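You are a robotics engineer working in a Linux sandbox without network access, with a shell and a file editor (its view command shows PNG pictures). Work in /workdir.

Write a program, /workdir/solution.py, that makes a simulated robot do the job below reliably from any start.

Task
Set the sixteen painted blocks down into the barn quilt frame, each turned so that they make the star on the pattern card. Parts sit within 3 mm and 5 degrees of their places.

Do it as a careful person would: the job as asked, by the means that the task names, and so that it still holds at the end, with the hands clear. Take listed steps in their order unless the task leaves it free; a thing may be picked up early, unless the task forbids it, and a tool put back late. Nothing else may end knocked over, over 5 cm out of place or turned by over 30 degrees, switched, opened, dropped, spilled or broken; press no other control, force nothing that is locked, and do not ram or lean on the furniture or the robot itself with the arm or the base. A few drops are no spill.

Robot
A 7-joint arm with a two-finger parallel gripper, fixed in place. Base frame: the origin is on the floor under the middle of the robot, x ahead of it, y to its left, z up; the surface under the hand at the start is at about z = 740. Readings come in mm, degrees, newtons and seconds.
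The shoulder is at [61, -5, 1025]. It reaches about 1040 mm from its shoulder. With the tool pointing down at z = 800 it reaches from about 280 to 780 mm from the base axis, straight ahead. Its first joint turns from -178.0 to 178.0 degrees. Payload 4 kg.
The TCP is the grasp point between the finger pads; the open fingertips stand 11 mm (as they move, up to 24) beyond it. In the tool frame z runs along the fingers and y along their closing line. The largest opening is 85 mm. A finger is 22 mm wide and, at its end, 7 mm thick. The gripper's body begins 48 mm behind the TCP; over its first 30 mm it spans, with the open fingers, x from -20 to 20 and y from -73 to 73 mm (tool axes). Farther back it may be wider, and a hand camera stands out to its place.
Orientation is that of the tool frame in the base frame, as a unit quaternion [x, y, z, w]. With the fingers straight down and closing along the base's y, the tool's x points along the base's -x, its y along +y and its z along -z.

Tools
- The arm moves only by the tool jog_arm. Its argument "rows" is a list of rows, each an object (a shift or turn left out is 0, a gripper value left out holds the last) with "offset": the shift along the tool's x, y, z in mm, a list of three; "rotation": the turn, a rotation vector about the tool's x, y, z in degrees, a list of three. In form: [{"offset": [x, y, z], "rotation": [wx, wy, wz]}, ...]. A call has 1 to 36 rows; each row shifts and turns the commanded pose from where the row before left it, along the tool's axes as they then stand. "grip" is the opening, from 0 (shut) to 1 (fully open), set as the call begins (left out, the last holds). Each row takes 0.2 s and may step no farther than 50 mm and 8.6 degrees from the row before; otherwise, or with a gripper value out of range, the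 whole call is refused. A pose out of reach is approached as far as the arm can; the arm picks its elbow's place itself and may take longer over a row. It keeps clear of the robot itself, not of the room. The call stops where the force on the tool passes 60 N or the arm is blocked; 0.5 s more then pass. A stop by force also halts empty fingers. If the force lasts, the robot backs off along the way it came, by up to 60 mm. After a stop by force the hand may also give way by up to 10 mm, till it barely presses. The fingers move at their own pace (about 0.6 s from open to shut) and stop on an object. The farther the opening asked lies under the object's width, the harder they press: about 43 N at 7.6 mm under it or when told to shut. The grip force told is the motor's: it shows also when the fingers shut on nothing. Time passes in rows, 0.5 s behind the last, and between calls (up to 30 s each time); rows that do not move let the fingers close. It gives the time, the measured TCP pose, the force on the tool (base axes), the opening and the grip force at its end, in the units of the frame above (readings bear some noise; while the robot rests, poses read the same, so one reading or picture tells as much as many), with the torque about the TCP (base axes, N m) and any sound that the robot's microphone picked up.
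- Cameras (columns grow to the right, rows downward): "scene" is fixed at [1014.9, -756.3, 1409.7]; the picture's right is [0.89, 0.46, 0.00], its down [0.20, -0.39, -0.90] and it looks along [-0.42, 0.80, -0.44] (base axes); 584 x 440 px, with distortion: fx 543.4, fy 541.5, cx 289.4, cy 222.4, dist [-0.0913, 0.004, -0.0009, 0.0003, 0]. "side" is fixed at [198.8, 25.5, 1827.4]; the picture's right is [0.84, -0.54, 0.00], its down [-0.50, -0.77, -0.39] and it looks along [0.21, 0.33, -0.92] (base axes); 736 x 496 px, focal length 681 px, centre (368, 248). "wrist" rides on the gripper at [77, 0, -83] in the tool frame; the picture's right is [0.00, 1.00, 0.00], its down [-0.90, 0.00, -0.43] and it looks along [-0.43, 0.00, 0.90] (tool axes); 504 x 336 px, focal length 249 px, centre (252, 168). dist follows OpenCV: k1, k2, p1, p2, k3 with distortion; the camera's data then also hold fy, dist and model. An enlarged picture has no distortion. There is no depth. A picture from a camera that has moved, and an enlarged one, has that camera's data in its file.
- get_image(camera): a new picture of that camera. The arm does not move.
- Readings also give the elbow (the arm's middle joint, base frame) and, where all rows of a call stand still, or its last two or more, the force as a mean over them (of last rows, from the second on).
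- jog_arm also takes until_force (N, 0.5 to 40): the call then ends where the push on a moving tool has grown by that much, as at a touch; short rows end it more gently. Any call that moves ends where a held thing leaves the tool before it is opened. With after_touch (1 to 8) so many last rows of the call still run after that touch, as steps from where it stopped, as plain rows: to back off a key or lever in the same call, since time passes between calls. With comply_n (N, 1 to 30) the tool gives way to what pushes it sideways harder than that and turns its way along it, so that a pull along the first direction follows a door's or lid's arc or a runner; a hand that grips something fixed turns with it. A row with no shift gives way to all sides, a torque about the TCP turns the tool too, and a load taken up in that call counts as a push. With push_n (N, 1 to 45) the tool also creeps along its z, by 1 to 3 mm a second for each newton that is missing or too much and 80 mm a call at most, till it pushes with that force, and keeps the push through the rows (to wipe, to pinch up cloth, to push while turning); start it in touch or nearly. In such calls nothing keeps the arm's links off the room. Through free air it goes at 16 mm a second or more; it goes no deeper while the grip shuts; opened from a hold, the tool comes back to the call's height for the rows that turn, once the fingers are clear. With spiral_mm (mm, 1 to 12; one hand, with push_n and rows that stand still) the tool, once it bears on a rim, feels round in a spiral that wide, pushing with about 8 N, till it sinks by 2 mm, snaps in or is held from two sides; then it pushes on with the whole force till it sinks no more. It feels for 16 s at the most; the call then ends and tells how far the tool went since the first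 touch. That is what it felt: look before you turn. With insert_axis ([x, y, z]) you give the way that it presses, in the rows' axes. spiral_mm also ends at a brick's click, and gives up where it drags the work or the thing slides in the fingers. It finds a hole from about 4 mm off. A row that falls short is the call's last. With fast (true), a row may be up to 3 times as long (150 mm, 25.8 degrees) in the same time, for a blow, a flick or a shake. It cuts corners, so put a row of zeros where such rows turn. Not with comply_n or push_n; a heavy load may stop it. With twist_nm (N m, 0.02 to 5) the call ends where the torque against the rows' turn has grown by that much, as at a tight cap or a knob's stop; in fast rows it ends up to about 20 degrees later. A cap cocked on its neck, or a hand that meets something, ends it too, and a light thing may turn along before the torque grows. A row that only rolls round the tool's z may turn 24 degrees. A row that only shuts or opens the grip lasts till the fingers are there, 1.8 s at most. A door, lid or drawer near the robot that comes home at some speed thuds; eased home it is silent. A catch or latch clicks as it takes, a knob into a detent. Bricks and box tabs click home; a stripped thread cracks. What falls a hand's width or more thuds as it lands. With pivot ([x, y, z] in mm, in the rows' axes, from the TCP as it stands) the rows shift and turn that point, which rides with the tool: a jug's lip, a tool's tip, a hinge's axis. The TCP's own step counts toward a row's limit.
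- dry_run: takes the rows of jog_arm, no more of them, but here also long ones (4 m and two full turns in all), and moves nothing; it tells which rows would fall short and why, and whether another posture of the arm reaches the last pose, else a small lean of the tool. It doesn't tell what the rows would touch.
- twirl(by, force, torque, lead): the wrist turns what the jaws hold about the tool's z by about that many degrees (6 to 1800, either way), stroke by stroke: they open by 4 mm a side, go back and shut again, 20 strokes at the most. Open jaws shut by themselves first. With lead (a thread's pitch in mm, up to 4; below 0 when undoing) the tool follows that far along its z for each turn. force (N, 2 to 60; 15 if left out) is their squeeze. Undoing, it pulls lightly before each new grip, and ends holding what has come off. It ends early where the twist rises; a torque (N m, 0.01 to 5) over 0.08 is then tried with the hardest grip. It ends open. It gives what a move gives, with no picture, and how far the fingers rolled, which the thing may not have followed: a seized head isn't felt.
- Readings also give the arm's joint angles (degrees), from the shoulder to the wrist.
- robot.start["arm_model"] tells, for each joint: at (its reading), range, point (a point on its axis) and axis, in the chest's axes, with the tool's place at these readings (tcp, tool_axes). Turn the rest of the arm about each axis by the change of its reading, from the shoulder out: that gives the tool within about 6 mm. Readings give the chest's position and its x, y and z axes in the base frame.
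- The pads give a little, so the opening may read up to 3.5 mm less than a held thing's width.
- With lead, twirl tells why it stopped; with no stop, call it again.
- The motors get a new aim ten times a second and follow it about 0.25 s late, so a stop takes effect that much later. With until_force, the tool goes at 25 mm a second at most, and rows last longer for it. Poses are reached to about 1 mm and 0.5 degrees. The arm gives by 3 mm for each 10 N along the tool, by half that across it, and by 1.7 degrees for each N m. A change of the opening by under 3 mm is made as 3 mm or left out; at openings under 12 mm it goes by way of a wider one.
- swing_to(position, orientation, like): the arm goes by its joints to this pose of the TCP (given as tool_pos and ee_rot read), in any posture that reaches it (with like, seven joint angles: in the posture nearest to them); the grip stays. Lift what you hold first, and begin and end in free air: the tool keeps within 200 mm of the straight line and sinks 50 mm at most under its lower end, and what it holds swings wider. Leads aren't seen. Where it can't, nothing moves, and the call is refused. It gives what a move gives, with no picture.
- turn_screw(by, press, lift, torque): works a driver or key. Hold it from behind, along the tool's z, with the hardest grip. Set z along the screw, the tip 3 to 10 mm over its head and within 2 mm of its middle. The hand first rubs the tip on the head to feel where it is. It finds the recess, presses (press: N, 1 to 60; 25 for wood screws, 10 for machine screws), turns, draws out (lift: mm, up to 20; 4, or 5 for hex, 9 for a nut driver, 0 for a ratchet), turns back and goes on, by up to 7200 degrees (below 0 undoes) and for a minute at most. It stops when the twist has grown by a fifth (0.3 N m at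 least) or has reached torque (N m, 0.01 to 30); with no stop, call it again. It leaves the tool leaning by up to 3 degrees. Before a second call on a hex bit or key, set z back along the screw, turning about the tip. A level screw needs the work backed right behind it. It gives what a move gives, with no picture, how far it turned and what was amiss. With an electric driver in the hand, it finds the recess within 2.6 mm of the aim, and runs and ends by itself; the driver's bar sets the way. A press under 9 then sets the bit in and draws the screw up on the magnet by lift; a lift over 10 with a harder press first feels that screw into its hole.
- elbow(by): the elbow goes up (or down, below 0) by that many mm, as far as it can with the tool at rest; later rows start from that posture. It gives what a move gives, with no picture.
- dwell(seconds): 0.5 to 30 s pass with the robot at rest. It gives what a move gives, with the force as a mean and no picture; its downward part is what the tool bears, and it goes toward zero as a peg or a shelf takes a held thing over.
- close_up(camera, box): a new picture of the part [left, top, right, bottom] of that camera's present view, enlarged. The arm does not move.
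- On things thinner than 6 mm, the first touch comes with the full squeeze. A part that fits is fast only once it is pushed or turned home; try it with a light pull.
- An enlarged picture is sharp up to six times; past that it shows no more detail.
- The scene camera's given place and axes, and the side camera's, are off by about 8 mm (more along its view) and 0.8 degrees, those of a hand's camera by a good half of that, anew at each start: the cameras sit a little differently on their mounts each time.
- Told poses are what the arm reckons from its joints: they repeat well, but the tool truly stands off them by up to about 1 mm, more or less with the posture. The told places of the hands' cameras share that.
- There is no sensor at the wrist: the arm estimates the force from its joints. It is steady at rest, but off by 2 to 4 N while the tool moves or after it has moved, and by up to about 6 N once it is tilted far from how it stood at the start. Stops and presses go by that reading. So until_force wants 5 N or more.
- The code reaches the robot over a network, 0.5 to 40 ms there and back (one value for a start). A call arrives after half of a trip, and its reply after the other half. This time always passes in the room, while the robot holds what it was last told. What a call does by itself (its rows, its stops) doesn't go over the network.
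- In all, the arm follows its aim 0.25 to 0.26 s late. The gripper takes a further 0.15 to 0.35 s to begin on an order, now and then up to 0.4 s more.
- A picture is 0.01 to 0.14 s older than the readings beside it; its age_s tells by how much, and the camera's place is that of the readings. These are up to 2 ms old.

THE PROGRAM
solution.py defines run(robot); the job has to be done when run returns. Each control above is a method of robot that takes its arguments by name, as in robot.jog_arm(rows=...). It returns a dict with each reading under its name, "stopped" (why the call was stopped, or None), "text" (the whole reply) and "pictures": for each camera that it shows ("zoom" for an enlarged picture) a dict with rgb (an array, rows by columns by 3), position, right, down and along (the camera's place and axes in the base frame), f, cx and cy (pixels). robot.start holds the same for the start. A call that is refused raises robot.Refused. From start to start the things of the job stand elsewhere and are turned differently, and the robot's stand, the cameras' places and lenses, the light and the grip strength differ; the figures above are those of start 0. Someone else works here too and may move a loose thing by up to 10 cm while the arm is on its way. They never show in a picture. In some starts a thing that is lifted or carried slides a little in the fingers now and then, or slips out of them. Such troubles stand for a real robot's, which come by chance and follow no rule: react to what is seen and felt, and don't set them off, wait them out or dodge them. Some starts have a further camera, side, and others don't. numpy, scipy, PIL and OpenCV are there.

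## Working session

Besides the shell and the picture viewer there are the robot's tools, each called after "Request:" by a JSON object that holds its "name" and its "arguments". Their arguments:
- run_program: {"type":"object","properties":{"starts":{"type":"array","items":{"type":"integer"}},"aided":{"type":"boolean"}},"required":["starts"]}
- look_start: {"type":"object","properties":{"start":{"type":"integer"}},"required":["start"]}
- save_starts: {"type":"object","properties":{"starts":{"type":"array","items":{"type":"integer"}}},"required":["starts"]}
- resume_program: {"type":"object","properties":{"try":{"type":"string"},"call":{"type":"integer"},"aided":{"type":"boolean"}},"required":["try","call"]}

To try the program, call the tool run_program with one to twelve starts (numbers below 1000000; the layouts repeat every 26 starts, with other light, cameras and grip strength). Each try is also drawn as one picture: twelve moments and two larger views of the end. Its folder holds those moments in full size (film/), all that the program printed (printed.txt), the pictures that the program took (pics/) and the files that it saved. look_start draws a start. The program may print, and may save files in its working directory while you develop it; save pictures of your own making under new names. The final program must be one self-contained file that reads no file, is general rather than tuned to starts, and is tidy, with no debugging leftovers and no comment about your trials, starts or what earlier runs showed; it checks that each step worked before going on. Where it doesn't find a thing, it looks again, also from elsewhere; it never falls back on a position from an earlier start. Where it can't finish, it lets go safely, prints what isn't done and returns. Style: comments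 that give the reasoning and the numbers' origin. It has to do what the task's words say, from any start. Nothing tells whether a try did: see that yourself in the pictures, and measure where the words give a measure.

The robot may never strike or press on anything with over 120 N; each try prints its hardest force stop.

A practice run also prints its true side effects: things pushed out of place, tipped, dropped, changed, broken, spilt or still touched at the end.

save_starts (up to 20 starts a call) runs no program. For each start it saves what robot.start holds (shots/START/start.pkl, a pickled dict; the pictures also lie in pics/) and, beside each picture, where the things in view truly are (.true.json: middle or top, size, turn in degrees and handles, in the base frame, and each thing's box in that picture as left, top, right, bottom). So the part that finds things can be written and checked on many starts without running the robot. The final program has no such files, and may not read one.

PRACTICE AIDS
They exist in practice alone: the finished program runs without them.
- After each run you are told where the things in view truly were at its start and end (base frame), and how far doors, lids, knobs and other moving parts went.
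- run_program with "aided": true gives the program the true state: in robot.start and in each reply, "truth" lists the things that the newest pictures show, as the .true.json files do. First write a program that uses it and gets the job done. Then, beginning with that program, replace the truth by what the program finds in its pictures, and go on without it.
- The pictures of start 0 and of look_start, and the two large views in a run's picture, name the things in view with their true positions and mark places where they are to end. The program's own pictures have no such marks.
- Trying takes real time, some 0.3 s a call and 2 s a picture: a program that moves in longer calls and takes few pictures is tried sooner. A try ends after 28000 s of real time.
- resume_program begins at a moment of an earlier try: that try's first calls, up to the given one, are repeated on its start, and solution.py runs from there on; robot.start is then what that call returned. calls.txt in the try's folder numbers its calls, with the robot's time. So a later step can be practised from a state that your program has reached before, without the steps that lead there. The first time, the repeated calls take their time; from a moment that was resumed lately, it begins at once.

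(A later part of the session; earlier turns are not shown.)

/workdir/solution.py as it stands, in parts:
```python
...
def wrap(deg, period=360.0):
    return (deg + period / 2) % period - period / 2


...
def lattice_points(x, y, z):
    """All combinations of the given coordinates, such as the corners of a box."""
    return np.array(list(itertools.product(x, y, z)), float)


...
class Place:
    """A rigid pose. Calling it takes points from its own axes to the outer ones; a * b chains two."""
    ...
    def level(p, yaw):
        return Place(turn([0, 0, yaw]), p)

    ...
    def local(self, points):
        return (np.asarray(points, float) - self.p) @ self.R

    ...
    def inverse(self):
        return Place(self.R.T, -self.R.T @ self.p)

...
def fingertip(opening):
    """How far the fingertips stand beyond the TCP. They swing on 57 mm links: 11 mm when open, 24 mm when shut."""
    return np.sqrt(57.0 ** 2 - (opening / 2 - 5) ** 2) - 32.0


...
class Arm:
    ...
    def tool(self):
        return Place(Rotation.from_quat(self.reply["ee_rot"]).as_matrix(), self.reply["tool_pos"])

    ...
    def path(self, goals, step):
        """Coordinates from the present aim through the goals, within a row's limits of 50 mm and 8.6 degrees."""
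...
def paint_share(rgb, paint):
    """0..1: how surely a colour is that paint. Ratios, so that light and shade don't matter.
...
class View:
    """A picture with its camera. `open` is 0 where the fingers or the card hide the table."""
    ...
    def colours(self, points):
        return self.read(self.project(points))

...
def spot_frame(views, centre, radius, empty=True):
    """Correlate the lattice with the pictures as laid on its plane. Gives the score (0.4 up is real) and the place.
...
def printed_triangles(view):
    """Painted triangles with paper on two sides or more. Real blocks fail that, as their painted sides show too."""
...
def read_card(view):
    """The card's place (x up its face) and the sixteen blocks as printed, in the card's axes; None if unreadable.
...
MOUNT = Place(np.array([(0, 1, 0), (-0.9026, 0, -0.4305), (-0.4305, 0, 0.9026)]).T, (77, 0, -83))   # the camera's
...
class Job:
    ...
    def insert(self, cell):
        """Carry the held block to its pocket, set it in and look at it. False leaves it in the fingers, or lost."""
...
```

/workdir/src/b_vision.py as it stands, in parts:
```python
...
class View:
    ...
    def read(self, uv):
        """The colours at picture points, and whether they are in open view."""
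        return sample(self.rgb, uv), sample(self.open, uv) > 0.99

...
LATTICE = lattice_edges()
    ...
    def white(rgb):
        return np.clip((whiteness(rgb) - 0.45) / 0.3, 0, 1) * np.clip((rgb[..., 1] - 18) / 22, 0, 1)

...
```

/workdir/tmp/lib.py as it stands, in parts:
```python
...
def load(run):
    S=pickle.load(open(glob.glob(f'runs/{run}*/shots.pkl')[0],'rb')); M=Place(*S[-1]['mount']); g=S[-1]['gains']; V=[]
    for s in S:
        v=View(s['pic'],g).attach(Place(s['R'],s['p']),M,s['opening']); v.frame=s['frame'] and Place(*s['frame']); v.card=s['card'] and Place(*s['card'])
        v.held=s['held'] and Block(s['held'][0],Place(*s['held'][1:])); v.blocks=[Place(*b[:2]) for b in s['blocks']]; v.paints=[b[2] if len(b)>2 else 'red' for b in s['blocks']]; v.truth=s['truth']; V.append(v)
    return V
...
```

Request:
{"name": "run_program", "arguments": {"starts": [333345,418218,555555,640017,777701,868686]}}

```text
start 333345: the program ran to its end; ended at 423 s after 291 calls; force stops 0; side effects: none; picture: runs/018_start333345/film.png
truly, at the start (base frame, mm): barn quilt frame middle [415.0, 414.0, 750.0], turned -45.0 degrees; quilt block middle [343.0, 191.0, 751.0], turned -133.0 degrees; quilt block middle [601.0, 156.0, 751.0], turned 138.0 degrees; quilt block middle [99.0, 535.0, 751.0], turned 92.0 degrees; quilt block middle [576.0, 243.0, 751.0], turned 166.0 degrees; quilt block middle [268.0, 276.0, 751.0], turned -2.0 degrees; quilt block middle [18.0, 568.0, 751.0], turned 147.0 degrees; quilt block middle [789.0, 380.0, 751.0], turned -84.0 degrees; quilt block middle [180.0, 721.0, 751.0], turned 173.0 degrees; quilt block middle [484.0, 166.0, 751.0], turned 22.0 degrees; quilt block middle [681.0, 274.0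, 751.0], turned -110.0 degrees; quilt block middle [515.0, 36.0, 751.0], turned 86.0 degrees; quilt block middle [233.0, 587.0, 751.0], turned -34.0 degrees; quilt block middle [332.0, 607.0, 751.0], turned -23.0 degrees; quilt block middle [304.0, 742.0, 751.0], turned -43.0 degrees; quilt block middle [69.0, 644.0, 751.0], turned -126.0 degrees
truly, at the end (base frame, mm): barn quilt frame middle [415.0, 414.0, 750.0], turned -45.0 degrees; quilt block middle [373.0, 414.0, 765.0], turned -135.0 degrees; quilt block middle [415.0, 456.0, 765.0], turned 135.0 degrees; quilt block middle [458.0, 414.0, 765.0], turned 45.0 degrees; quilt block middle [415.0, 372.0, 765.0], turned -45.0 degrees; quilt block middle [372.0, 329.0, 765.0], turned -45.0 degrees; quilt block middle [500.0, 457.0, 765.0], turned -135.0 degrees; quilt block middle [458.0, 499.0, 765.0], turned 135.0 degrees; quilt block middle [458.0, 329.0, 765.0], turned 135.0 degrees; quilt block middle [330.0, 372.0, 765.0], turned 45.0 degrees; quilt block middle [331.0, 456.0, 765.0], turned -135.0 degrees; quilt block middle [500.0, 371.0, 765.0], turned 45.0 degrees; quilt block middle [372.0, 499.0, 765.0], turned -45.0 degrees; quilt block middle [415.0, 542.0, 765.0], turned 45.0 degrees; quilt block middle [415.0, 287.0, 765.0], turned -135.0 degrees; quilt block middle [543.0, 414.0, 765.0], turned -45.0 degrees

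start 418218: the program ran to its end; ended at 438 s after 299 calls; force stops 0; side effects: none; picture: runs/018_start418218/film.png
truly, at the start (base frame, mm): barn quilt frame middle [496.0, 391.0, 750.0], turned -43.0 degrees; quilt block middle [491.0, 129.0, 751.0], turned -159.0 degrees; quilt block middle [617.0, 62.0, 751.0], turned 176.0 degrees; quilt block middle [288.0, 475.0, 751.0], turned -62.0 degrees; quilt block middle [654.0, -19.0, 751.0], turned 112.0 degrees; quilt block middle [197.0, 586.0, 751.0], turned 52.0 degrees; quilt block middle [208.0, 429.0, 751.0], turned 90.0 degrees; quilt block middle [781.0, 89.0, 751.0], turned -135.0 degrees; quilt block middle [509.0, 813.0, 751.0], turned 95.0 degrees; quilt block middle [639.0, 174.0, 751.0], turned -71.0 degrees; quilt block middle [846.0, 197.0, 751.0], turned 13.0 degrees; quilt block middle [681.0, 277.0, 751.0], turned -168.0 degrees; quilt block middle [412.0, 580.0, 751.0], turned 105.0 degrees; quilt block middle [469.0, 724.0, 751.0], turned 127.0 degrees; quilt block middle [294.0, 316.0, 751.0], turned -138.0 degrees; quilt block middle [324.0, 634.0, 751.0], turned 170.0 degrees
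truly, at the end (base frame, mm): barn quilt frame middle [496.0, 391.0, 750.0], turned -43.0 degrees; quilt block middle [453.0, 390.0, 765.0], turned -133.0 degrees; quilt block middle [495.0, 433.0, 765.0], turned 137.0 degrees; quilt block middle [497.0, 349.0, 765.0], turned -43.0 degrees; quilt block middle [538.0, 391.0, 765.0], turned 47.0 degrees; quilt block middle [536.0, 477.0, 765.0], turned 136.0 degrees; quilt block middle [413.0, 346.0, 765.0], turned 47.0 degrees; quilt block middle [582.0, 350.0, 765.0], turned 47.0 degrees; quilt block middle [580.0, 435.0, 765.0], turned -133.0 degrees; quilt block middle [451.0, 474.0, 765.0], turned -43.0 degrees; quilt block middle [456.0, 305.0, 765.0], turned -43.0 degrees; quilt block middle [409.0, 431.0, 765.0], turned -133.0 degrees; quilt block middle [540.0, 307.0, 765.0], turned 137.0 degrees; quilt block middle [623.0, 394.0, 765.0], turned -44.0 degrees; quilt block middle [499.0, 263.0, 765.0], turned -133.0 degrees; quilt block middle [369.0, 387.0, 765.0], turned 136.0 degrees

start 555555: the program ran to its end; ended at 426 s after 280 calls; force stops 0; side effects: none; picture: runs/018_start555555/film.png
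truly, at the start (base frame, mm): barn quilt frame middle [410.0, 174.0, 750.0], turned 86.0 degrees; quilt block middle [285.0, -125.0, 751.0], turned 48.0 degrees; quilt block middle [468.0, -184.0, 751.0], turned -135.0 degrees; quilt block middle [354.0, 386.0, 751.0], turned -104.0 degrees; quilt block middle [333.0, -206.0, 751.0], turned -135.0 degrees; quilt block middle [490.0, 430.0, 751.0], turned 63.0 degrees; quilt block middle [269.0, 464.0, 751.0], turned 163.0 degrees; quilt block middle [550.0, -145.0, 751.0], turned 13.0 degrees; quilt block middle [383.0, 568.0, 751.0], turned -13.0 degrees; quilt block middle [680.0, -129.0, 751.0], turned -64.0 degrees; quilt block middle [666.0, -209.0, 751.0], turned 167.0 degrees; quilt block middle [332.0, -28.0, 751.0], turned 40.0 degrees; quilt block middle [551.0, 516.0, 751.0], turned -159.0 degrees; quilt block middle [606.0, 71.0, 751.0], turned 173.0 degrees; quilt block middle [391.0, 484.0, 751.0], turned -75.0 degrees; quilt block middle [638.0, 444.0, 751.0], turned -51.0 degrees
truly, at the end (base frame, mm): barn quilt frame middle [410.0, 174.0, 750.0], turned 86.0 degrees; quilt block middle [438.0, 141.0, 765.0], turned -4.0 degrees; quilt block middle [383.0, 206.0, 765.0], turned 176.0 degrees; quilt block middle [378.0, 147.0, 765.0], turned -94.0 degrees; quilt block middle [443.0, 202.0, 765.0], turned 86.0 degrees; quilt block middle [433.0, 81.0, 765.0], turned -4.0 degrees; quilt block middle [498.0, 137.0, 765.0], turned 176.0 degrees; quilt block middle [373.0, 86.0, 765.0], turned 85.0 degrees; quilt block middle [322.0, 210.0, 765.0], turned -4.0 degrees; quilt block middle [387.0, 266.0, 765.0], turned 175.0 degrees; quilt block middle [447.0, 261.0, 765.0], turned -94.0 degrees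; quilt block middle [502.0, 196.0, 765.0], turned 86.0 degrees; quilt block middle [318.0, 151.0, 765.0], turned -94.0 degrees; quilt block middle [313.0, 90.0, 765.0], turned 176.0 degrees; quilt block middle [507.0, 257.0, 765.0], turned -4.0 degrees; quilt block middle [328.0, 270.0, 765.0], turned 85.0 degrees

start 640017: the program ran to its end; ended at 423 s after 283 calls; force stops 0; side effects: none; picture: runs/018_start640017/film.png
truly, at the start (base frame, mm): barn quilt frame middle [502.0, 363.0, 750.0], turned -47.0 degrees; quilt block middle [766.0, 86.0, 751.0], turned 141.0 degrees; quilt block middle [801.0, 155.0, 751.0], turned -62.0 degrees; quilt block middle [182.0, 458.0, 751.0], turned -152.0 degrees; quilt block middle [561.0, 100.0, 751.0], turned 56.0 degrees; quilt block middle [237.0, 668.0, 751.0], turned -36.0 degrees; quilt block middle [340.0, 668.0, 751.0], turned 77.0 degrees; quilt block middle [618.0, 179.0, 751.0], turned -125.0 degrees; quilt block middle [344.0, 523.0, 751.0], turned -114.0 degrees; quilt block middle [394.0, 187.0, 751.0], turned 14.0 degrees; quilt block middle [790.0, 268.0, 751.0], turned -26.0 degrees; quilt block middle [684.0, 134.0, 751.0], turned -19.0 degrees; quilt block middle [414.0, 564.0, 751.0], turned 164.0 degrees; quilt block middle [253.0, 400.0, 751.0], turned 19.0 degrees; quilt block middle [169.0, 586.0, 751.0], turned 174.0 degrees; quilt block middle [446.0, 714.0, 751.0], turned 60.0 degrees
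truly, at the end (base frame, mm): barn quilt frame middle [502.0, 363.0, 750.0], turned -47.0 degrees; quilt block middle [501.0, 321.0, 765.0], turned -47.0 degrees; quilt block middle [460.0, 365.0, 765.0], turned -138.0 degrees; quilt block middle [504.0, 406.0, 765.0], turned 133.0 degrees; quilt block middle [545.0, 362.0, 765.0], turned 43.0 degrees; quilt block middle [456.0, 280.0, 765.0], turned -47.0 degrees; quilt block middle [463.0, 449.0, 765.0], turned -47.0 degrees; quilt block middle [589.0, 402.0, 765.0], turned -137.0 degrees; quilt block middle [419.0, 409.0, 765.0], turned -137.0 degrees; quilt block middle [416.0, 323.0, 765.0], turned 43.0 degrees; quilt block middle [541.0, 276.0, 765.0], turned 133.0 degrees; quilt block middle [586.0, 318.0, 765.0], turned 43.0 degrees; quilt block middle [548.0, 446.0, 765.0], turned 133.0 degrees; quilt block middle [508.0, 490.0, 765.0], turned 43.0 degrees; quilt block middle [497.0, 236.0, 765.0], turned -137.0 degrees; quilt block middle [375.0, 368.0, 765.0], turned 133.0 degrees

start 777701: the program ran to its end; ended at 449 s after 312 calls; force stops 0; side effects: none; picture: runs/018_start777701/film.png
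truly, at the start (base frame, mm): barn quilt frame middle [481.0, 345.0, 750.0], turned -47.0 degrees; quilt block middle [635.0, 127.0, 751.0], turned -30.0 degrees; quilt block middle [583.0, 47.0, 751.0], turned 98.0 degrees; quilt block middle [207.0, 373.0, 751.0], turned 23.0 degrees; quilt block middle [514.0, 108.0, 751.0], turned 125.0 degrees; quilt block middle [130.0, 540.0, 751.0], turned 141.0 degrees; quilt block middle [175.0, 474.0, 751.0], turned -103.0 degrees; quilt block middle [846.0, 201.0, 751.0], turned -142.0 degrees; quilt block middle [379.0, 560.0, 751.0], turned 114.0 degrees; quilt block middle [740.0, 172.0, 751.0], turned -45.0 degrees; quilt block middle [687.0, 37.0, 751.0], turned 166.0 degrees; quilt block middle [715.0, 256.0, 751.0], turned 115.0 degrees; quilt block middle [301.0, 496.0, 751.0], turned -34.0 degrees; quilt block middle [434.0, 688.0, 751.0], turned 84.0 degrees; quilt block middle [199.0, 579.0, 751.0], turned 7.0 degrees; quilt block middle [253.0, 672.0, 751.0], turned -149.0 degrees
truly, at the end (base frame, mm): barn quilt frame middle [481.0, 345.0, 750.0], turned -47.0 degrees; quilt block middle [439.0, 347.0, 765.0], turned -137.0 degrees; quilt block middle [524.0, 342.0, 765.0], turned 43.0 degrees; quilt block middle [479.0, 302.0, 765.0], turned -47.0 degrees; quilt block middle [484.0, 387.0, 765.0], turned 133.0 degrees; quilt block middle [398.0, 391.0, 765.0], turned -137.0 degrees; quilt block middle [567.0, 384.0, 765.0], turned -137.0 degrees; quilt block middle [395.0, 305.0, 765.0], turned 43.0 degrees; quilt block middle [528.0, 428.0, 765.0], turned 133.0 degrees; quilt block middle [435.0, 262.0, 765.0], turned -47.0 degrees; quilt block middle [520.0, 258.0, 765.0], turned 133.0 degrees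; quilt block middle [564.0, 299.0, 765.0], turned 42.0 degrees; quilt block middle [442.0, 431.0, 765.0], turned -47.0 degrees; quilt block middle [475.0, 218.0, 765.0], turned -137.0 degrees; quilt block middle [354.0, 350.0, 765.0], turned 132.0 degrees; quilt block middle [608.0, 340.0, 765.0], turned -47.0 degrees

start 868686: the program ran to its end; ended at 432 s after 290 calls; force stops 0; side effects: none; picture: runs/018_start868686/film.png
truly, at the start (base frame, mm): barn quilt frame middle [502.0, 377.0, 750.0], turned -48.0 degrees; quilt block middle [569.0, 155.0, 751.0], turned 149.0 degrees; quilt block middle [716.0, 267.0, 751.0], turned 57.0 degrees; quilt block middle [262.0, 407.0, 751.0], turned -143.0 degrees; quilt block middle [470.0, 140.0, 751.0], turned -27.0 degrees; quilt block middle [237.0, 694.0, 751.0], turned -148.0 degrees; quilt block middle [298.0, 313.0, 751.0], turned 54.0 degrees; quilt block middle [652.0, 18.0, 751.0], turned -13.0 degrees; quilt block middle [382.0, 812.0, 751.0], turned 24.0 degrees; quilt block middle [807.0, 313.0, 751.0], turned -165.0 degrees; quilt block middle [597.0, 72.0, 751.0], turned -158.0 degrees; quilt block middle [844.0, 225.0, 751.0], turned -77.0 degrees; quilt block middle [157.0, 497.0, 751.0], turned -176.0 degrees; quilt block middle [276.0, 506.0, 751.0], turned -19.0 degrees; quilt block middle [175.0, 615.0, 751.0], turned 146.0 degrees; quilt block middle [332.0, 632.0, 751.0], turned 38.0 degrees
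truly, at the end (base frame, mm): barn quilt frame middle [502.0, 377.0, 750.0], turned -48.0 degrees; quilt block middle [504.0, 419.0, 765.0], turned 132.0 degrees; quilt block middle [544.0, 375.0, 765.0], turned 41.0 degrees; quilt block middle [460.0, 380.0, 765.0], turned -138.0 degrees; quilt block middle [499.0, 335.0, 765.0], turned -48.0 degrees; quilt block middle [465.0, 465.0, 765.0], turned -48.0 degrees; quilt block middle [415.0, 339.0, 765.0], turned 42.0 degrees; quilt block middle [454.0, 295.0, 765.0], turned -48.0 degrees; quilt block middle [550.0, 459.0, 765.0], turned 131.0 degrees; quilt block middle [539.0, 290.0, 765.0], turned 132.0 degrees; quilt block middle [420.0, 425.0, 765.0], turned -139.0 degrees; quilt block middle [584.0, 329.0, 765.0], turned 42.0 degrees; quilt block middle [589.0, 415.0, 765.0], turned -139.0 degrees; quilt block middle [629.0, 370.0, 765.0], turned -48.0 degrees; quilt block middle [494.0, 250.0, 765.0], turned -138.0 degrees; quilt block middle [509.0, 504.0, 765.0], turned 42.0 degrees
```

```bash
cd /workdir && for d in runs/017_*; do s=${d##*start}; echo "$d layout $((s%26)) printed: $(wc -c < $d/printed.txt)"; done; ls runs/017_start31207 runs/017_start31207/film | head -40; cat tmp/cmp.py
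```

```text
runs/017_start150021 layout 1 printed: 0
runs/017_start202020 layout 0 printed: 0
runs/017_start31207 layout 7 printed: 0
runs/017_start48213 layout 9 printed: 0
runs/017_start60555 layout 1 printed: 0
runs/017_start71840 layout 2 printed: 0
runs/017_start31207:
calls.txt
film
film.png
pics
printed.txt
solution.py

runs/017_start31207/film:
00_0s.png
01_26s.png
02_45s.png
03_79s.png
04_99s.png
05_129s.png
06_152s.png
07_189s.png
08_222s.png
09_278s.png
10_328s.png
11_400s.png
import sys; sys.path.insert(0,'tmp')
exec(open('tmp/lib.py').read())
g=np.linspace(145,-145,300); G=np.stack([*np.meshgrid(g,g,indexing='ij'),np.zeros((300,300))],-1); ims=[]
for run in sys.argv[1:]:
    V=load(run); v=V[-1]
    c=max(V[:3],key=lambda w: w.colours(v.card(G))[1].mean()); ims.append(c.colours(v.card(G))[0])
    P=v.frame(G+(0,0,15)); best=0; out=np.zeros((300,300,3))
    for w in V[-6:]:
        rgb,seen=w.colours(P)
        if w.held is None and len(w.blocks)>=14 and abs(w.tool.p[2]-950)<5: out[seen]=rgb[seen]
    ims.append(out)
sheet([np.clip(i,0,255).astype(np.uint8) for i in ims],4)
```

```bash
cd /workdir && for d in runs/017_* runs/018_*; do s=${d##*start}; echo "$d layout $((s%26)) printed: $(wc -c < $d/printed.txt) same file: $(cmp -s $d/solution.py solution.py && echo yes || echo NO) pics: $(ls $d/pics/*wrist.png | wc -l)"; done; ls runs/018_start868686/pics | tail -6; tail -5 runs/018_start868686/calls.txt | cut -c1-200; cat $(ls runs/018_start868686/pics/*wrist.json | tail -1); python -c "
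from PIL import Image; print(Image.open('runs/018_start868686/film.png').size)"
```

```text
runs/017_start150021 layout 1 printed: 0 same file: yes pics: 65
runs/017_start202020 layout 0 printed: 0 same file: yes pics: 68
runs/017_start31207 layout 7 printed: 0 same file: yes pics: 62
runs/017_start48213 layout 9 printed: 0 same file: yes pics: 69
runs/017_start60555 layout 1 printed: 0 same file: yes pics: 62
runs/017_start71840 layout 2 printed: 0 same file: yes pics: 69
runs/018_start333345 layout 25 printed: 0 same file: yes pics: 65
runs/018_start418218 layout 8 printed: 0 same file: yes pics: 65
runs/018_start555555 layout 13 printed: 0 same file: yes pics: 63
runs/018_start640017 layout 1 printed: 0 same file: yes pics: 64
runs/018_start777701 layout 15 printed: 0 same file: yes pics: 67
runs/018_start868686 layout 0 printed: 0 same file: yes pics: 64
324_wrist.json
324_wrist.png
326_wrist.json
326_wrist.png
329_wrist.json
329_wrist.png
286 426.4 s jog_arm
287 426.4 s get_image
288 429.7 s jog_arm
289 429.7 s get_image
290 431.6 s jog_arm
{"position": [578.4, 364.2, 1032.8], "right": [-0.1706, -0.9853, -0.0035], "down": [-0.8893, 0.1524, 0.4312], "along": [-0.4243, 0.0767, -0.9023], "f": 249.0, "cx": 252.0, "cy": 168.0, "age_s": 0.035}(1280, 1000)
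```

View /workdir/runs/018_start868686/film.png

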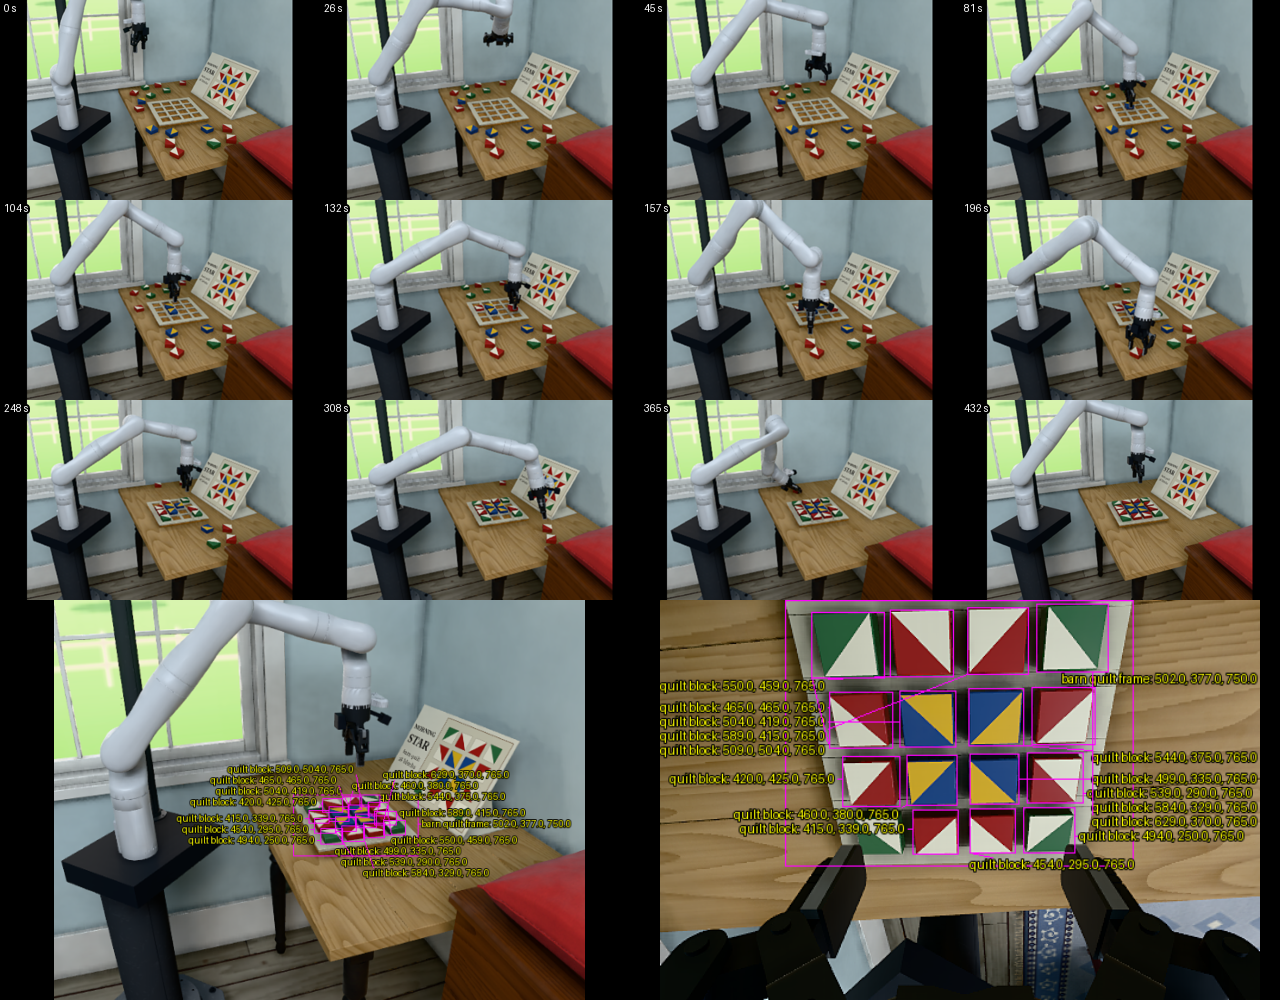

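```bash
cd /workdir && cat > tmp/fin.py <<'E'
import sys, glob, json, re
sys.path.insert(0,'/workdir')
from solution import *
from PIL import Image, ImageDraw
def view(f):
    d=json.load(open(f[:-4]+'.json')); d['rgb']=np.array(Image.open(f).convert('RGB')); return View(d)
g=np.linspace(150,-150,200); G=np.stack([*np.meshgrid(g,g,indexing='ij'),np.zeros((200,200))],-1)
runs=sys.argv[1:]; tiles=[]
for run in runs:
    fs=sorted(glob.glob(run+'/pics/*wrist.png'))
    for f in fs[:6]:
        v=view(f); r=read_card(v)
        if r: break
    card=v.colours(r[0](G))[0]
    # frame from an empty close view
    vs=[view(f) for f in fs[4:8]]
    sc,fr=spot_frame(vs,(450,300,0),400)
    fr=Place.level(fr.p,r[0].yaw+wrap(fr.yaw-r[0].yaw,90))
    P=fr(G+(0,0,15))
    cand=[view(f) for f in fs[-8:]]
    w=max(cand[::-1],key=lambda w: round(w.colours(P)[1].mean(),2))
    out=w.colours(P)[0]
    im=Image.fromarray(np.clip(np.hstack([card,out,np.zeros((200,12,3))]),0,255).astype(np.uint8))
    ImageDraw.Draw(im).text((2,0),run.split('start')[1],fill=(255,0,255)); tiles.append(np.array(im))
while len(tiles)%3: tiles.append(np.zeros_like(tiles[0]))
Image.fromarray(np.vstack([np.hstack(tiles[k:k+3]) for k in range(0,len(tiles),3)])).save('tmp/final_cmp.png')
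E
python tmp/fin.py runs/017_* runs/018_*
```

```text
Traceback (most recent call last):
  File "/workdir/tmp/fin.py", line 14, in <module>
    card=v.colours(r[0](G))[0]
                   ~^^^
TypeError: 'NoneType' object is not subscriptable
```

```bash
cd /workdir && ls runs/017_start150021/pics | grep png | head -14 | tr '\n' ' '; head -16 runs/017_start150021/calls.txt | tr '\n' ';'; python - <<'E'
import sys,glob,json
sys.path.insert(0,'/workdir')
from solution import *
from PIL import Image
for run in sorted(glob.glob('runs/01[78]_*')):
    out=[]
    for f in sorted(glob.glob(run+'/pics/*wrist.png'))[:5]:
        d=json.load(open(f[:-4]+'.json')); d['rgb']=np.array(Image.open(f).convert('RGB')); v=View(d)
        out.append((f[-13:-10],len(printed_triangles(v)),bool(read_card(v))))
    print(run,out)
E
```

```text
000_scene.png 000_side.png 000_wrist.png 007_wrist.png 010_wrist.png 013_wrist.png 015_wrist.png 018_wrist.png 021_wrist.png 024_wrist.png 027_wrist.png 034_wrist.png 040_wrist.png 050_wrist.png 1 1.0 s jog_arm;2 6.5 s jog_arm;3 8.6 s swing_to;4 14.3 s swing_to;5 14.3 s get_image;6 20.0 s swing_to;7 20.0 s get_image;8 25.7 s swing_to;9 25.7 s get_image;10 29.2 s swing_to;11 29.2 s get_image;12 34.5 s swing_to;13 34.5 s get_image;14 39.7 s swing_to;15 39.8 s get_image;16 45.0 s swing_to;runs/017_start150021 [('000', 0, False), ('007', 12, False), ('010', 16, True), ('013', 5, False), ('015', 2, False)]
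runs/017_start202020 [('000', 2, False), ('007', 8, False), ('010', 16, True), ('013', 13, False), ('015', 2, False)]
runs/017_start31207 [('000', 3, False), ('007', 11, False), ('010', 16, True), ('013', 6, False), ('015', 3, False)]
runs/017_start48213 [('000', 0, False), ('008', 5, False), ('011', 16, True), ('014', 12, False), ('016', 1, False)]
runs/017_start60555 [('000', 3, False), ('007', 12, False), ('010', 16, True), ('013', 5, False), ('015', 3, False)]
runs/017_start71840 [('000', 3, False), ('007', 14, False), ('010', 16, True), ('013', 4, False), ('015', 2, False)]
runs/018_start333345 [('000', 0, False), ('007', 12, False), ('010', 16, True), ('013', 3, False), ('016', 2, False)]
runs/018_start418218 [('000', 0, False), ('007', 12, False), ('010', 16, True), ('013', 6, False), ('015', 2, False)]
runs/018_start555555 [('000', 2, False), ('007', 16, True), ('010', 15, False), ('013', 0, False), ('015', 1, False)]
runs/018_start640017 [('000', 3, False), ('007', 13, False), ('010', 16, True), ('013', 4, False), ('015', 3, False)]
runs/018_start777701 [('000', 0, False), ('007', 10, False), ('010', 16, True), ('013', 6, False), ('015', 3, False)]
runs/018_start868686 [('000', 2, False), ('007', 10, False), ('010', 15, False), ('013', 8, False), ('015', 2, False)]
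```

```bash
cd /workdir && python - <<'E'
s=open('tmp/fin.py').read()
s=s.replace("def view(f):","def view(f,gains=1.0):").replace("return View(d)","return View(d,gains)")
a=s.index("    for f in fs[:6]:"); b=s.index("    fr=Place.level(fr.p,r[0]")
s=s[:a]+"""    vs=[view(f) for f in fs[4:8]]
    sc,fr=spot_frame(vs,(450,300,0),400)
    rgb,seen=vs[-1].colours(fr(LATTICE[0]+6*LATTICE[2])); white=np.median(rgb[seen],0); gains=np.array((1,1,.91))*white[1]/white
    for f,gn in itertools.product(fs[:14],(gains,1.0)):
        v=view(f,gn); r=read_card(v)
        if r: break
    print(run,f[-13:-10],gains.round(2))
    card=view(f).colours(r[0](G))[0]
"""+s[b:]
open('tmp/fin.py','w').write(s)
E
python tmp/fin.py runs/017_* runs/018_*
```

```text
runs/017_start150021 010 [1.01 1.   1.04]
runs/017_start202020 010 [0.99 1.   1.06]
runs/017_start31207 010 [0.99 1.   1.01]
runs/017_start48213 011 [0.99 1.   1.03]
runs/017_start60555 010 [0.97 1.   1.08]
runs/017_start71840 010 [1.03 1.   0.99]
runs/018_start333345 010 [0.98 1.   1.06]
runs/018_start418218 010 [0.98 1.   1.07]
runs/018_start555555 007 [0.98 1.   1.03]
runs/018_start640017 010 [0.99 1.   1.07]
runs/018_start777701 010 [1.02 1.   1.05]
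runs/018_start868686 027 [1.02 1.   1.03]
```

View /workdir/tmp/final_cmp.png

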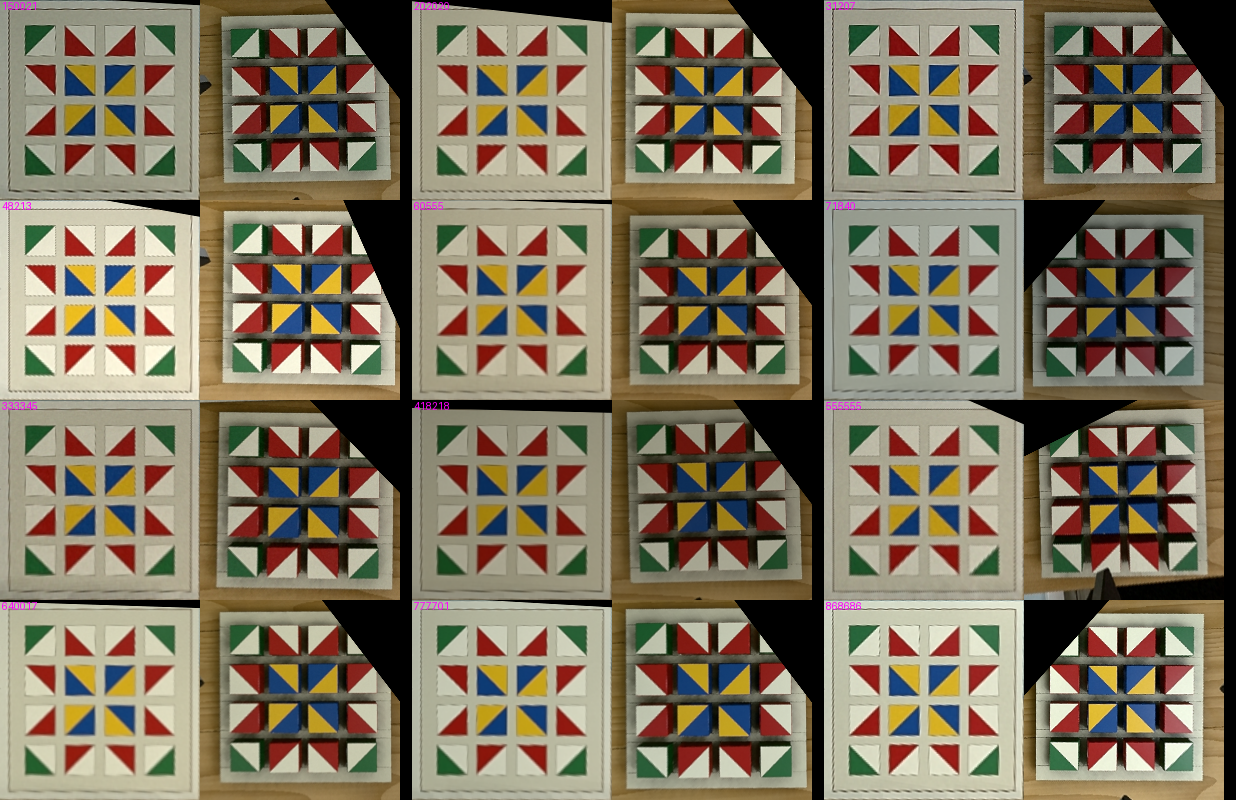

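```bash
cd /workdir && python - <<'E'
import sys,glob,json
sys.path.insert(0,'/workdir')
from solution import *
from PIL import Image, ImageDraw
t=[]
for run in sorted(glob.glob('runs/01[78]_*')):
    im=Image.open(run+'/film.png').convert('RGB').crop((750,600,1190,900)).resize((330,225),Image.LANCZOS)
    ImageDraw.Draw(im).text((2,212),run.split('start')[1],fill=(0,255,255)); t.append(np.array(im))
Image.fromarray(np.vstack([np.hstack(t[k:k+4]) for k in (0,4,8)])).save('tmp/ends.png')
t=[]
for n in ('010','027'):
    f=f'runs/018_start868686/pics/{n}_wrist.png'
    d=json.load(open(f[:-4]+'.json')); d['rgb']=np.array(Image.open(f).convert('RGB')); v=View(d,(1.02,1,1.03))
    im=cv2.resize(d['rgb'],None,fx=3,fy=3,interpolation=cv2.INTER_CUBIC)
    tr=printed_triangles(v); print(n,len(tr))
    for p,c in tr: cv2.polylines(im,[np.int32((c+.5)*3)],True,(255,0,255),1)
    m=np.mean([c.mean(0) for p,c in tr],0)*3; x,y=int(np.clip(m[0]-300,0,1512-600)),int(np.clip(m[1]-250,0,1008-500))
    t.append(im[y:y+500,x:x+600])
Image.fromarray(np.hstack(t)).save('tmp/a.png')
E
```

```text
010 15
027 16
```

View /workdir/tmp/ends.png

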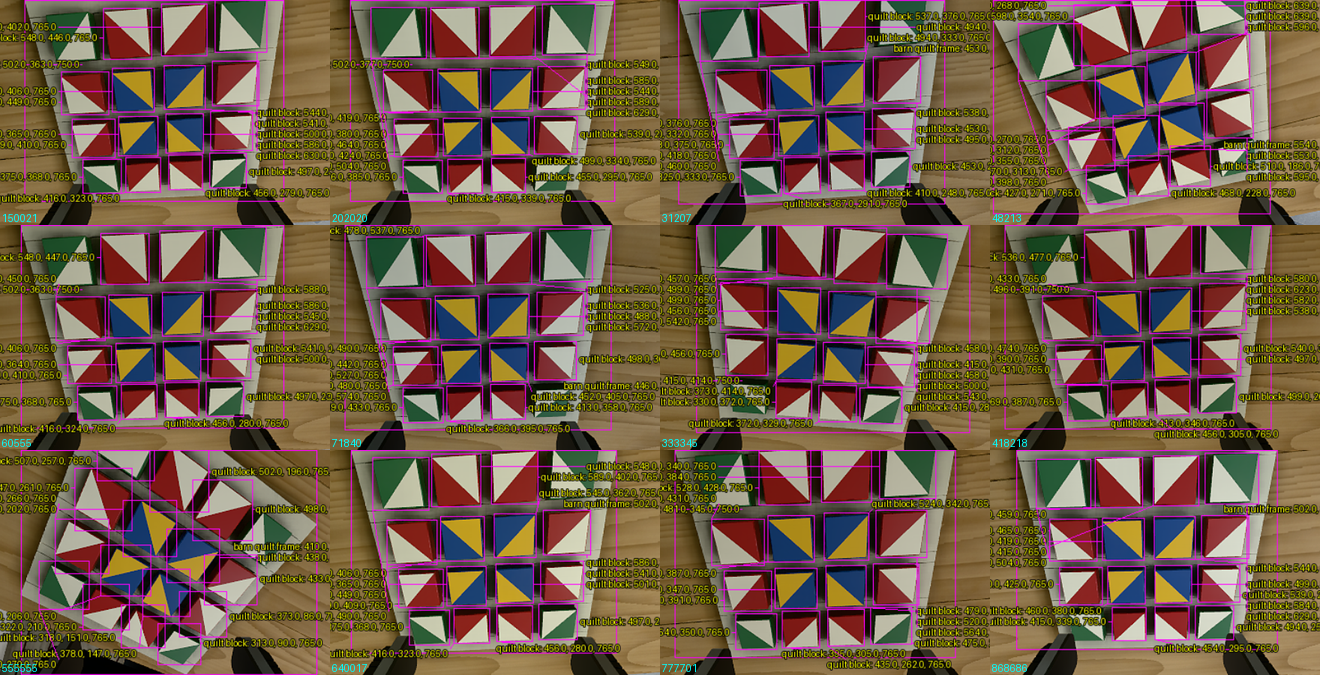

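View /workdir/tmp/a.png

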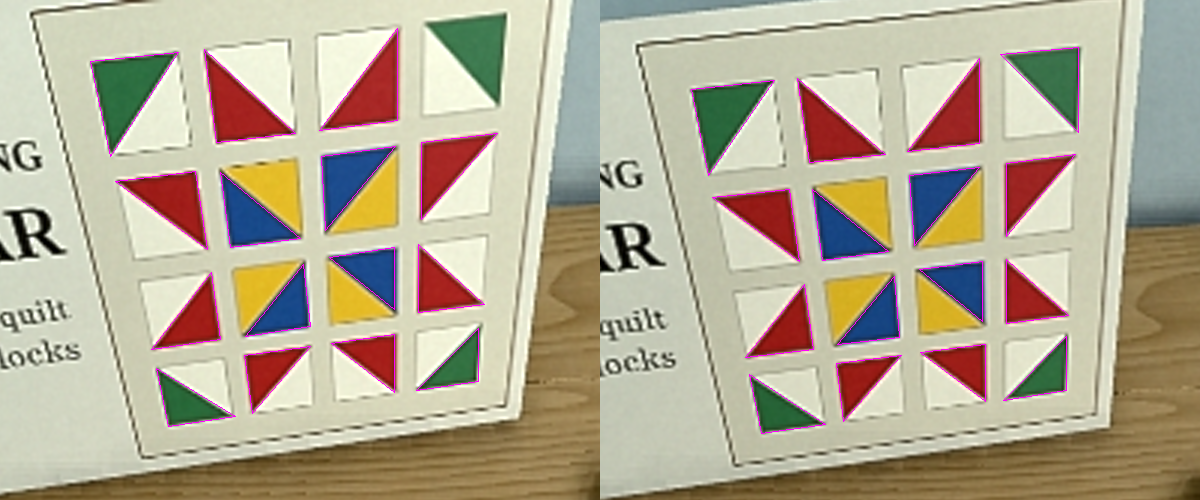

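```bash
cd /workdir && cat > tmp/meas.py <<'E'
import numpy as np
T={31207:"453 333 -45;494 333 45;410 332 -135;453 376 135;453 291 -45;410 248 -45;368 375 -135;494 418 135;367 291 45;538 290 45;537 376 -135;495 248 135;410 418 -45;452 460 45;325 333 135;453 205 -135",
48213:"554 270 -46;596 269 44;511 270 -136;554 312 134;553 227 -46;512 355 -46;639 226 44;470 313 -136;510 186 -46;639 311 -136;595 185 134;598 354 135;468 228 44;681 268 -46;555 398 44;427 271 134",
60555:"502 363 -47;500 320 -47;503 406 133;460 364 -137;545 361 43;456 280 -47;462 450 -47;588 402 -137;419 410 -137;416 324 43;541 276 133;586 318 43;548 447 132;629 358 -47;497 236 -137;375 368 133",
71840:"446 448 -38;442 490 142;488 452 52;404 442 -128;452 405 -38;413 358 -38;366 395 51;394 527 -38;536 415 52;478 537 141;525 500 -128;358 480 -128;498 368 141;432 574 52;319 433 142;572 462 -38",
150021:"502 363 -47;544 361 43;500 321 -47;459 365 -137;503 406 133;456 279 -48;463 449 -48;589 402 -137;419 410 -137;416 323 43;541 276 133;586 318 43;548 446 133;630 358 -47;497 236 -137;375 368 132",
202020:"502 377 -48;505 419 132;544 374 42;460 380 -138;499 334 -48;465 464 -48;415 339 42;455 295 -48;549 459 132;539 290 132;420 424 -138;585 330 42;589 415 -138;629 370 -48;376 385 132;510 504 42",
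333345:"415 414 -45;373 414 -135;415 456 135;458 414 45;415 372 -45;372 329 -45;500 457 -135;458 499 135;458 329 135;330 372 45;331 456 -135;500 371 45;372 499 -45;415 542 45;415 287 -135;543 414 -45",
418218:"496 391 -43;453 390 -133;495 433 137;497 349 -43;538 391 47;536 477 136;413 346 47;582 350 47;580 435 -133;451 474 -43;456 305 -43;409 431 -133;540 307 137;623 394 -44;499 263 -133;369 387 136",
555555:"410 174 86;438 141 -4;383 206 176;378 147 -94;443 202 86;433 81 -4;498 137 176;373 86 85;322 210 -4;387 266 175;447 261 -94;502 196 86;318 151 -94;313 90 176;507 257 -4;328 270 85",
640017:"502 363 -47;501 321 -47;460 365 -138;504 406 133;545 362 43;456 280 -47;463 449 -47;589 402 -137;419 409 -137;416 323 43;541 276 133;586 318 43;548 446 133;508 490 43;497 236 -137;375 368 133",
777701:"481 345 -47;439 347 -137;524 342 43;479 302 -47;484 387 133;398 391 -137;567 384 -137;395 305 43;528 428 133;435 262 -47;520 258 133;564 299 42;442 431 -47;475 218 -137;354 350 132;608 340 -47",
868686:"502 377 -48;504 419 132;544 375 41;460 380 -138;499 335 -48;465 465 -48;415 339 42;454 295 -48;550 459 131;539 290 132;420 425 -139;584 329 42;589 415 -139;629 370 -48;494 250 -138;509 504 42"}
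pat={}
for s,t in T.items():
    a=np.array([r.split() for r in t.split(';')],float); f,b=a[0],a[1:]
    c,n=np.cos(np.radians(f[2])),np.sin(np.radians(f[2])); l=(b[:,:2]-f[:2])@np.array([[c,-n],[n,c]])
    cell=np.round(l/60-.5); e=np.linalg.norm(l-(cell+.5)*60,axis=1); r=(b[:,2]-f[2]); q=np.round(r/90)
    for k,v in zip(map(tuple,cell),q%4): pat.setdefault(k,set()).add(v)
    print(s,len(set(map(tuple,cell))),'cells, worst %.1f mm %.0f deg'%(e.max(),np.abs(r-90*q).max()))
print('one turn per cell over all tries:',all(len(v)==1 for v in pat.values()),len(pat))
E
python tmp/meas.py
cat > tmp/seq.py <<'E'
import sys,glob,json
sys.path.insert(0,'/workdir')
from solution import *
from PIL import Image
def view(f):
    d=json.load(open(f[:-4]+'.json')); d['rgb']=np.array(Image.open(f).convert('RGB')); return View(d)
v=view('runs/018_start868686/pics/010_wrist.png')
m=(paint_share(v.rgb,'green')>.5); lab,n=ndimage.label(m)
print('green patches, top row px:',sorted(int(s[0].start) for k,s in enumerate(ndimage.find_objects(lab)) if (lab==k+1).sum()>50))
for run in sorted(glob.glob('runs/01[78]_*')):
    out=''
    for f in sorted(glob.glob(run+'/pics/*wrist.png'))[8:]:
        v=view(f); tool=v.camera*MOUNT.inverse()
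        def dark(o):
            P=lattice_points((10,),(-o/2-2,-o/2-5,o/2+2,o/2+5),fingertip(o)-np.array([4,10,16,22]))
            Q=lattice_points((10,),(-o/2+3,o/2-3,-o/2-11,o/2+11),fingertip(o)-np.array([2,4]))
            return v.colours(tool(P))[0].max(-1).mean()-.3*v.colours(tool(Q))[0].max(-1).mean()
        o=min(np.arange(42,87,2),key=dark)
        out+='.' if o>76 else 'P' if o>54 else 'r' if o>47 else 'H'
    print(run[-6:],out)
E
python tmp/seq.py
```

```text
31207 15 cells, worst 1.4 mm 0 deg
48213 15 cells, worst 1.4 mm 1 deg
60555 15 cells, worst 1.7 mm 1 deg
71840 15 cells, worst 1.5 mm 1 deg
150021 15 cells, worst 1.7 mm 1 deg
202020 15 cells, worst 1.7 mm 0 deg
333345 15 cells, worst 1.0 mm 0 deg
418218 15 cells, worst 1.6 mm 1 deg
555555 15 cells, worst 1.7 mm 1 deg
640017 15 cells, worst 1.6 mm 1 deg
777701 15 cells, worst 1.7 mm 1 deg
868686 15 cells, worst 1.4 mm 1 deg
one turn per cell over all tries: True 16
green patches, top row px: [4, 18, 52, 109, 123, 215, 220, 226]
150021 PHHrPHrPHrPrrPHrrrrPHrPPPHrPrrrHrPrrHrrPPrP.P.PHrPrrPrr..
202020 PrHPrHrrHrrHP.P.PHHPHHPHHPHHr.PHHPHHPHHPrHPHHPrPPHHPPrPPHH.P
t31207 PrPPrPPrPPrPPrPPrPPrPPrPPrPPrPP.PrPPrPPrPPHrPrPPPPrr..
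t48213 P.PrrrPrrPrrPHrPHrPHHPPHrPrrPrrPHrPPrrPrrPHPP.PrrPPPrrPPPrP..
t60555 PHHPrHP.PHHPHHPHHPHHPHHPHHPHHPHHrrHPrHPrPrHrPHHP.PHH..
t71840 .PHHHHrP.PHHPrHPHHPHHPrHPrHPHrrrHPHrPHHPHHHPrPrHPPPHHPPPHr...
333345 PHHP..PHPP.Prr.HrPHrPHrPHHPHrPHrPHPPHPPHrPrrPrPPHP.PPrP..
418218 Prrr.PrrPrrPrPPHPPHHPHPPHrPHrPHrPHrPrPPHHPPHHPPPPPPPPHP..
555555 rHHrHHPHHPPrHHrHHrHHrHHPHHrHHrHHrPrHHrHPrHPrHPrHHrPPPPP
640017 P.PrPrrrPPrPPHPPHPrrPPHPPHPPrHPrPPrrPrrPPrPPrPPrPPrr....
777701 PPrPrrPrrPrr.PPrPHrPPrPrrP.PHrPrPPrrPHrPHrPrrPPPrrP.PPPrr..
868686 PPrHPrHPrHPrHPrPPrPPrHPrHrrHPrPPPPPrPPrHPPH.PrHPrrrPrP.P
```

```bash
cd /workdir && cat > tmp/seq2.py <<'E'
import sys,glob,json
sys.path.insert(0,'/workdir')
from solution import *
F={31207:(453,333,-45),48213:(554,270,-46),60555:(502,363,-47),71840:(446,448,-38),150021:(502,363,-47),202020:(502,377,-48),333345:(415,414,-45),418218:(496,391,-43),555555:(410,174,86),640017:(502,363,-47),777701:(481,345,-47),868686:(502,377,-48)}
for run in sorted(glob.glob('runs/01[78]_*')):
    x,y,a=F[int(run.split('start')[1])]; fr=Place.level((x,y,0),a)
    calls=[l.split() for l in open(run+'/calls.txt') if l.split() and l.split()[0].isdigit()]
    idx=[k for k,c in enumerate(calls) if c[-1]=='get_image']
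    fs=sorted(glob.glob(run+'/pics/*wrist.json'))[1:]
    assert len(fs)==len(idx)
    out=[]
    for j,f in enumerate(fs):
        if j<7: continue
        d=json.load(open(f)); tool=Place(np.array([d[k] for k in ('right','down','along')]).T,d['position'])*MOUNT.inverse()
        n=idx[j]-idx[j-1]-1; z=tool.p[2]; zax=tool.R[:,2]
        on=np.abs(fr.local(tool.p+zax*(z-770)/-zax[2])[:2]).max()<125
        dist=(z-755)/-zax[2]
        k='^' if z>940 else 'L' if dist>135 else ('H' if z<830 else 'r') if on else 'P'
        out.append(k+str(n))
    s=' '.join(out)
    import re
    s=re.sub(r'P[123] H[5-7] r[4-7]','#',s).replace('# ','#')
    print(run.split('start')[1],'|',s)
E
python tmp/seq2.py
```

```text
150021 | P1 H5 H4 r7 ######P1 L6 ######P1 L8 P1 L8 ###^1 ^1
202020 | ####P1 L8 L1 L1 r3 H5 r4 ###P1 L8 #######P1 P9 P1 P11 #^1 ^1
31207 | ##########P3 L6 #####P1 P9 #^1 ^1
48213 | P1 L6 P1 H5 H4 r4 ####P1 H5 H7 r5 ###P1 H5 H7 r4 ###P1 L4 #P1 P9 #P1 P9 #^1 ^1
60555 | ##P1 L6 #############P3 L4 #^1 ^1
71840 | L1 ##P1 L6 ##########P1 H5 H7 r7 P1 P9 #P1 P9 #P1 P9 #^1 ^1 L1
333345 | P1 H5 H4 r4 L1 L1 #P1 L6 #############P1 P9 #^1 ^1
418218 | #P1 L6 ############L1 #P1 P9 #P1 P9 #^1 ^1
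555555 | ###P1 L8 #######P1 L7 ######^1 ^1 L1
640017 | P1 L6 #P1 H5 H4 r7 ########P1 H5 H7 r7 #####L1 ^1 ^1 L1
777701 | ####P1 H5 H7 r7 ###P1 L7 ######P1 P9 #P1 L8 P1 P9 #^1 ^1
868686 | ^1 ##############L1 #P1 P9 P1 P11 #^1 ^1
```

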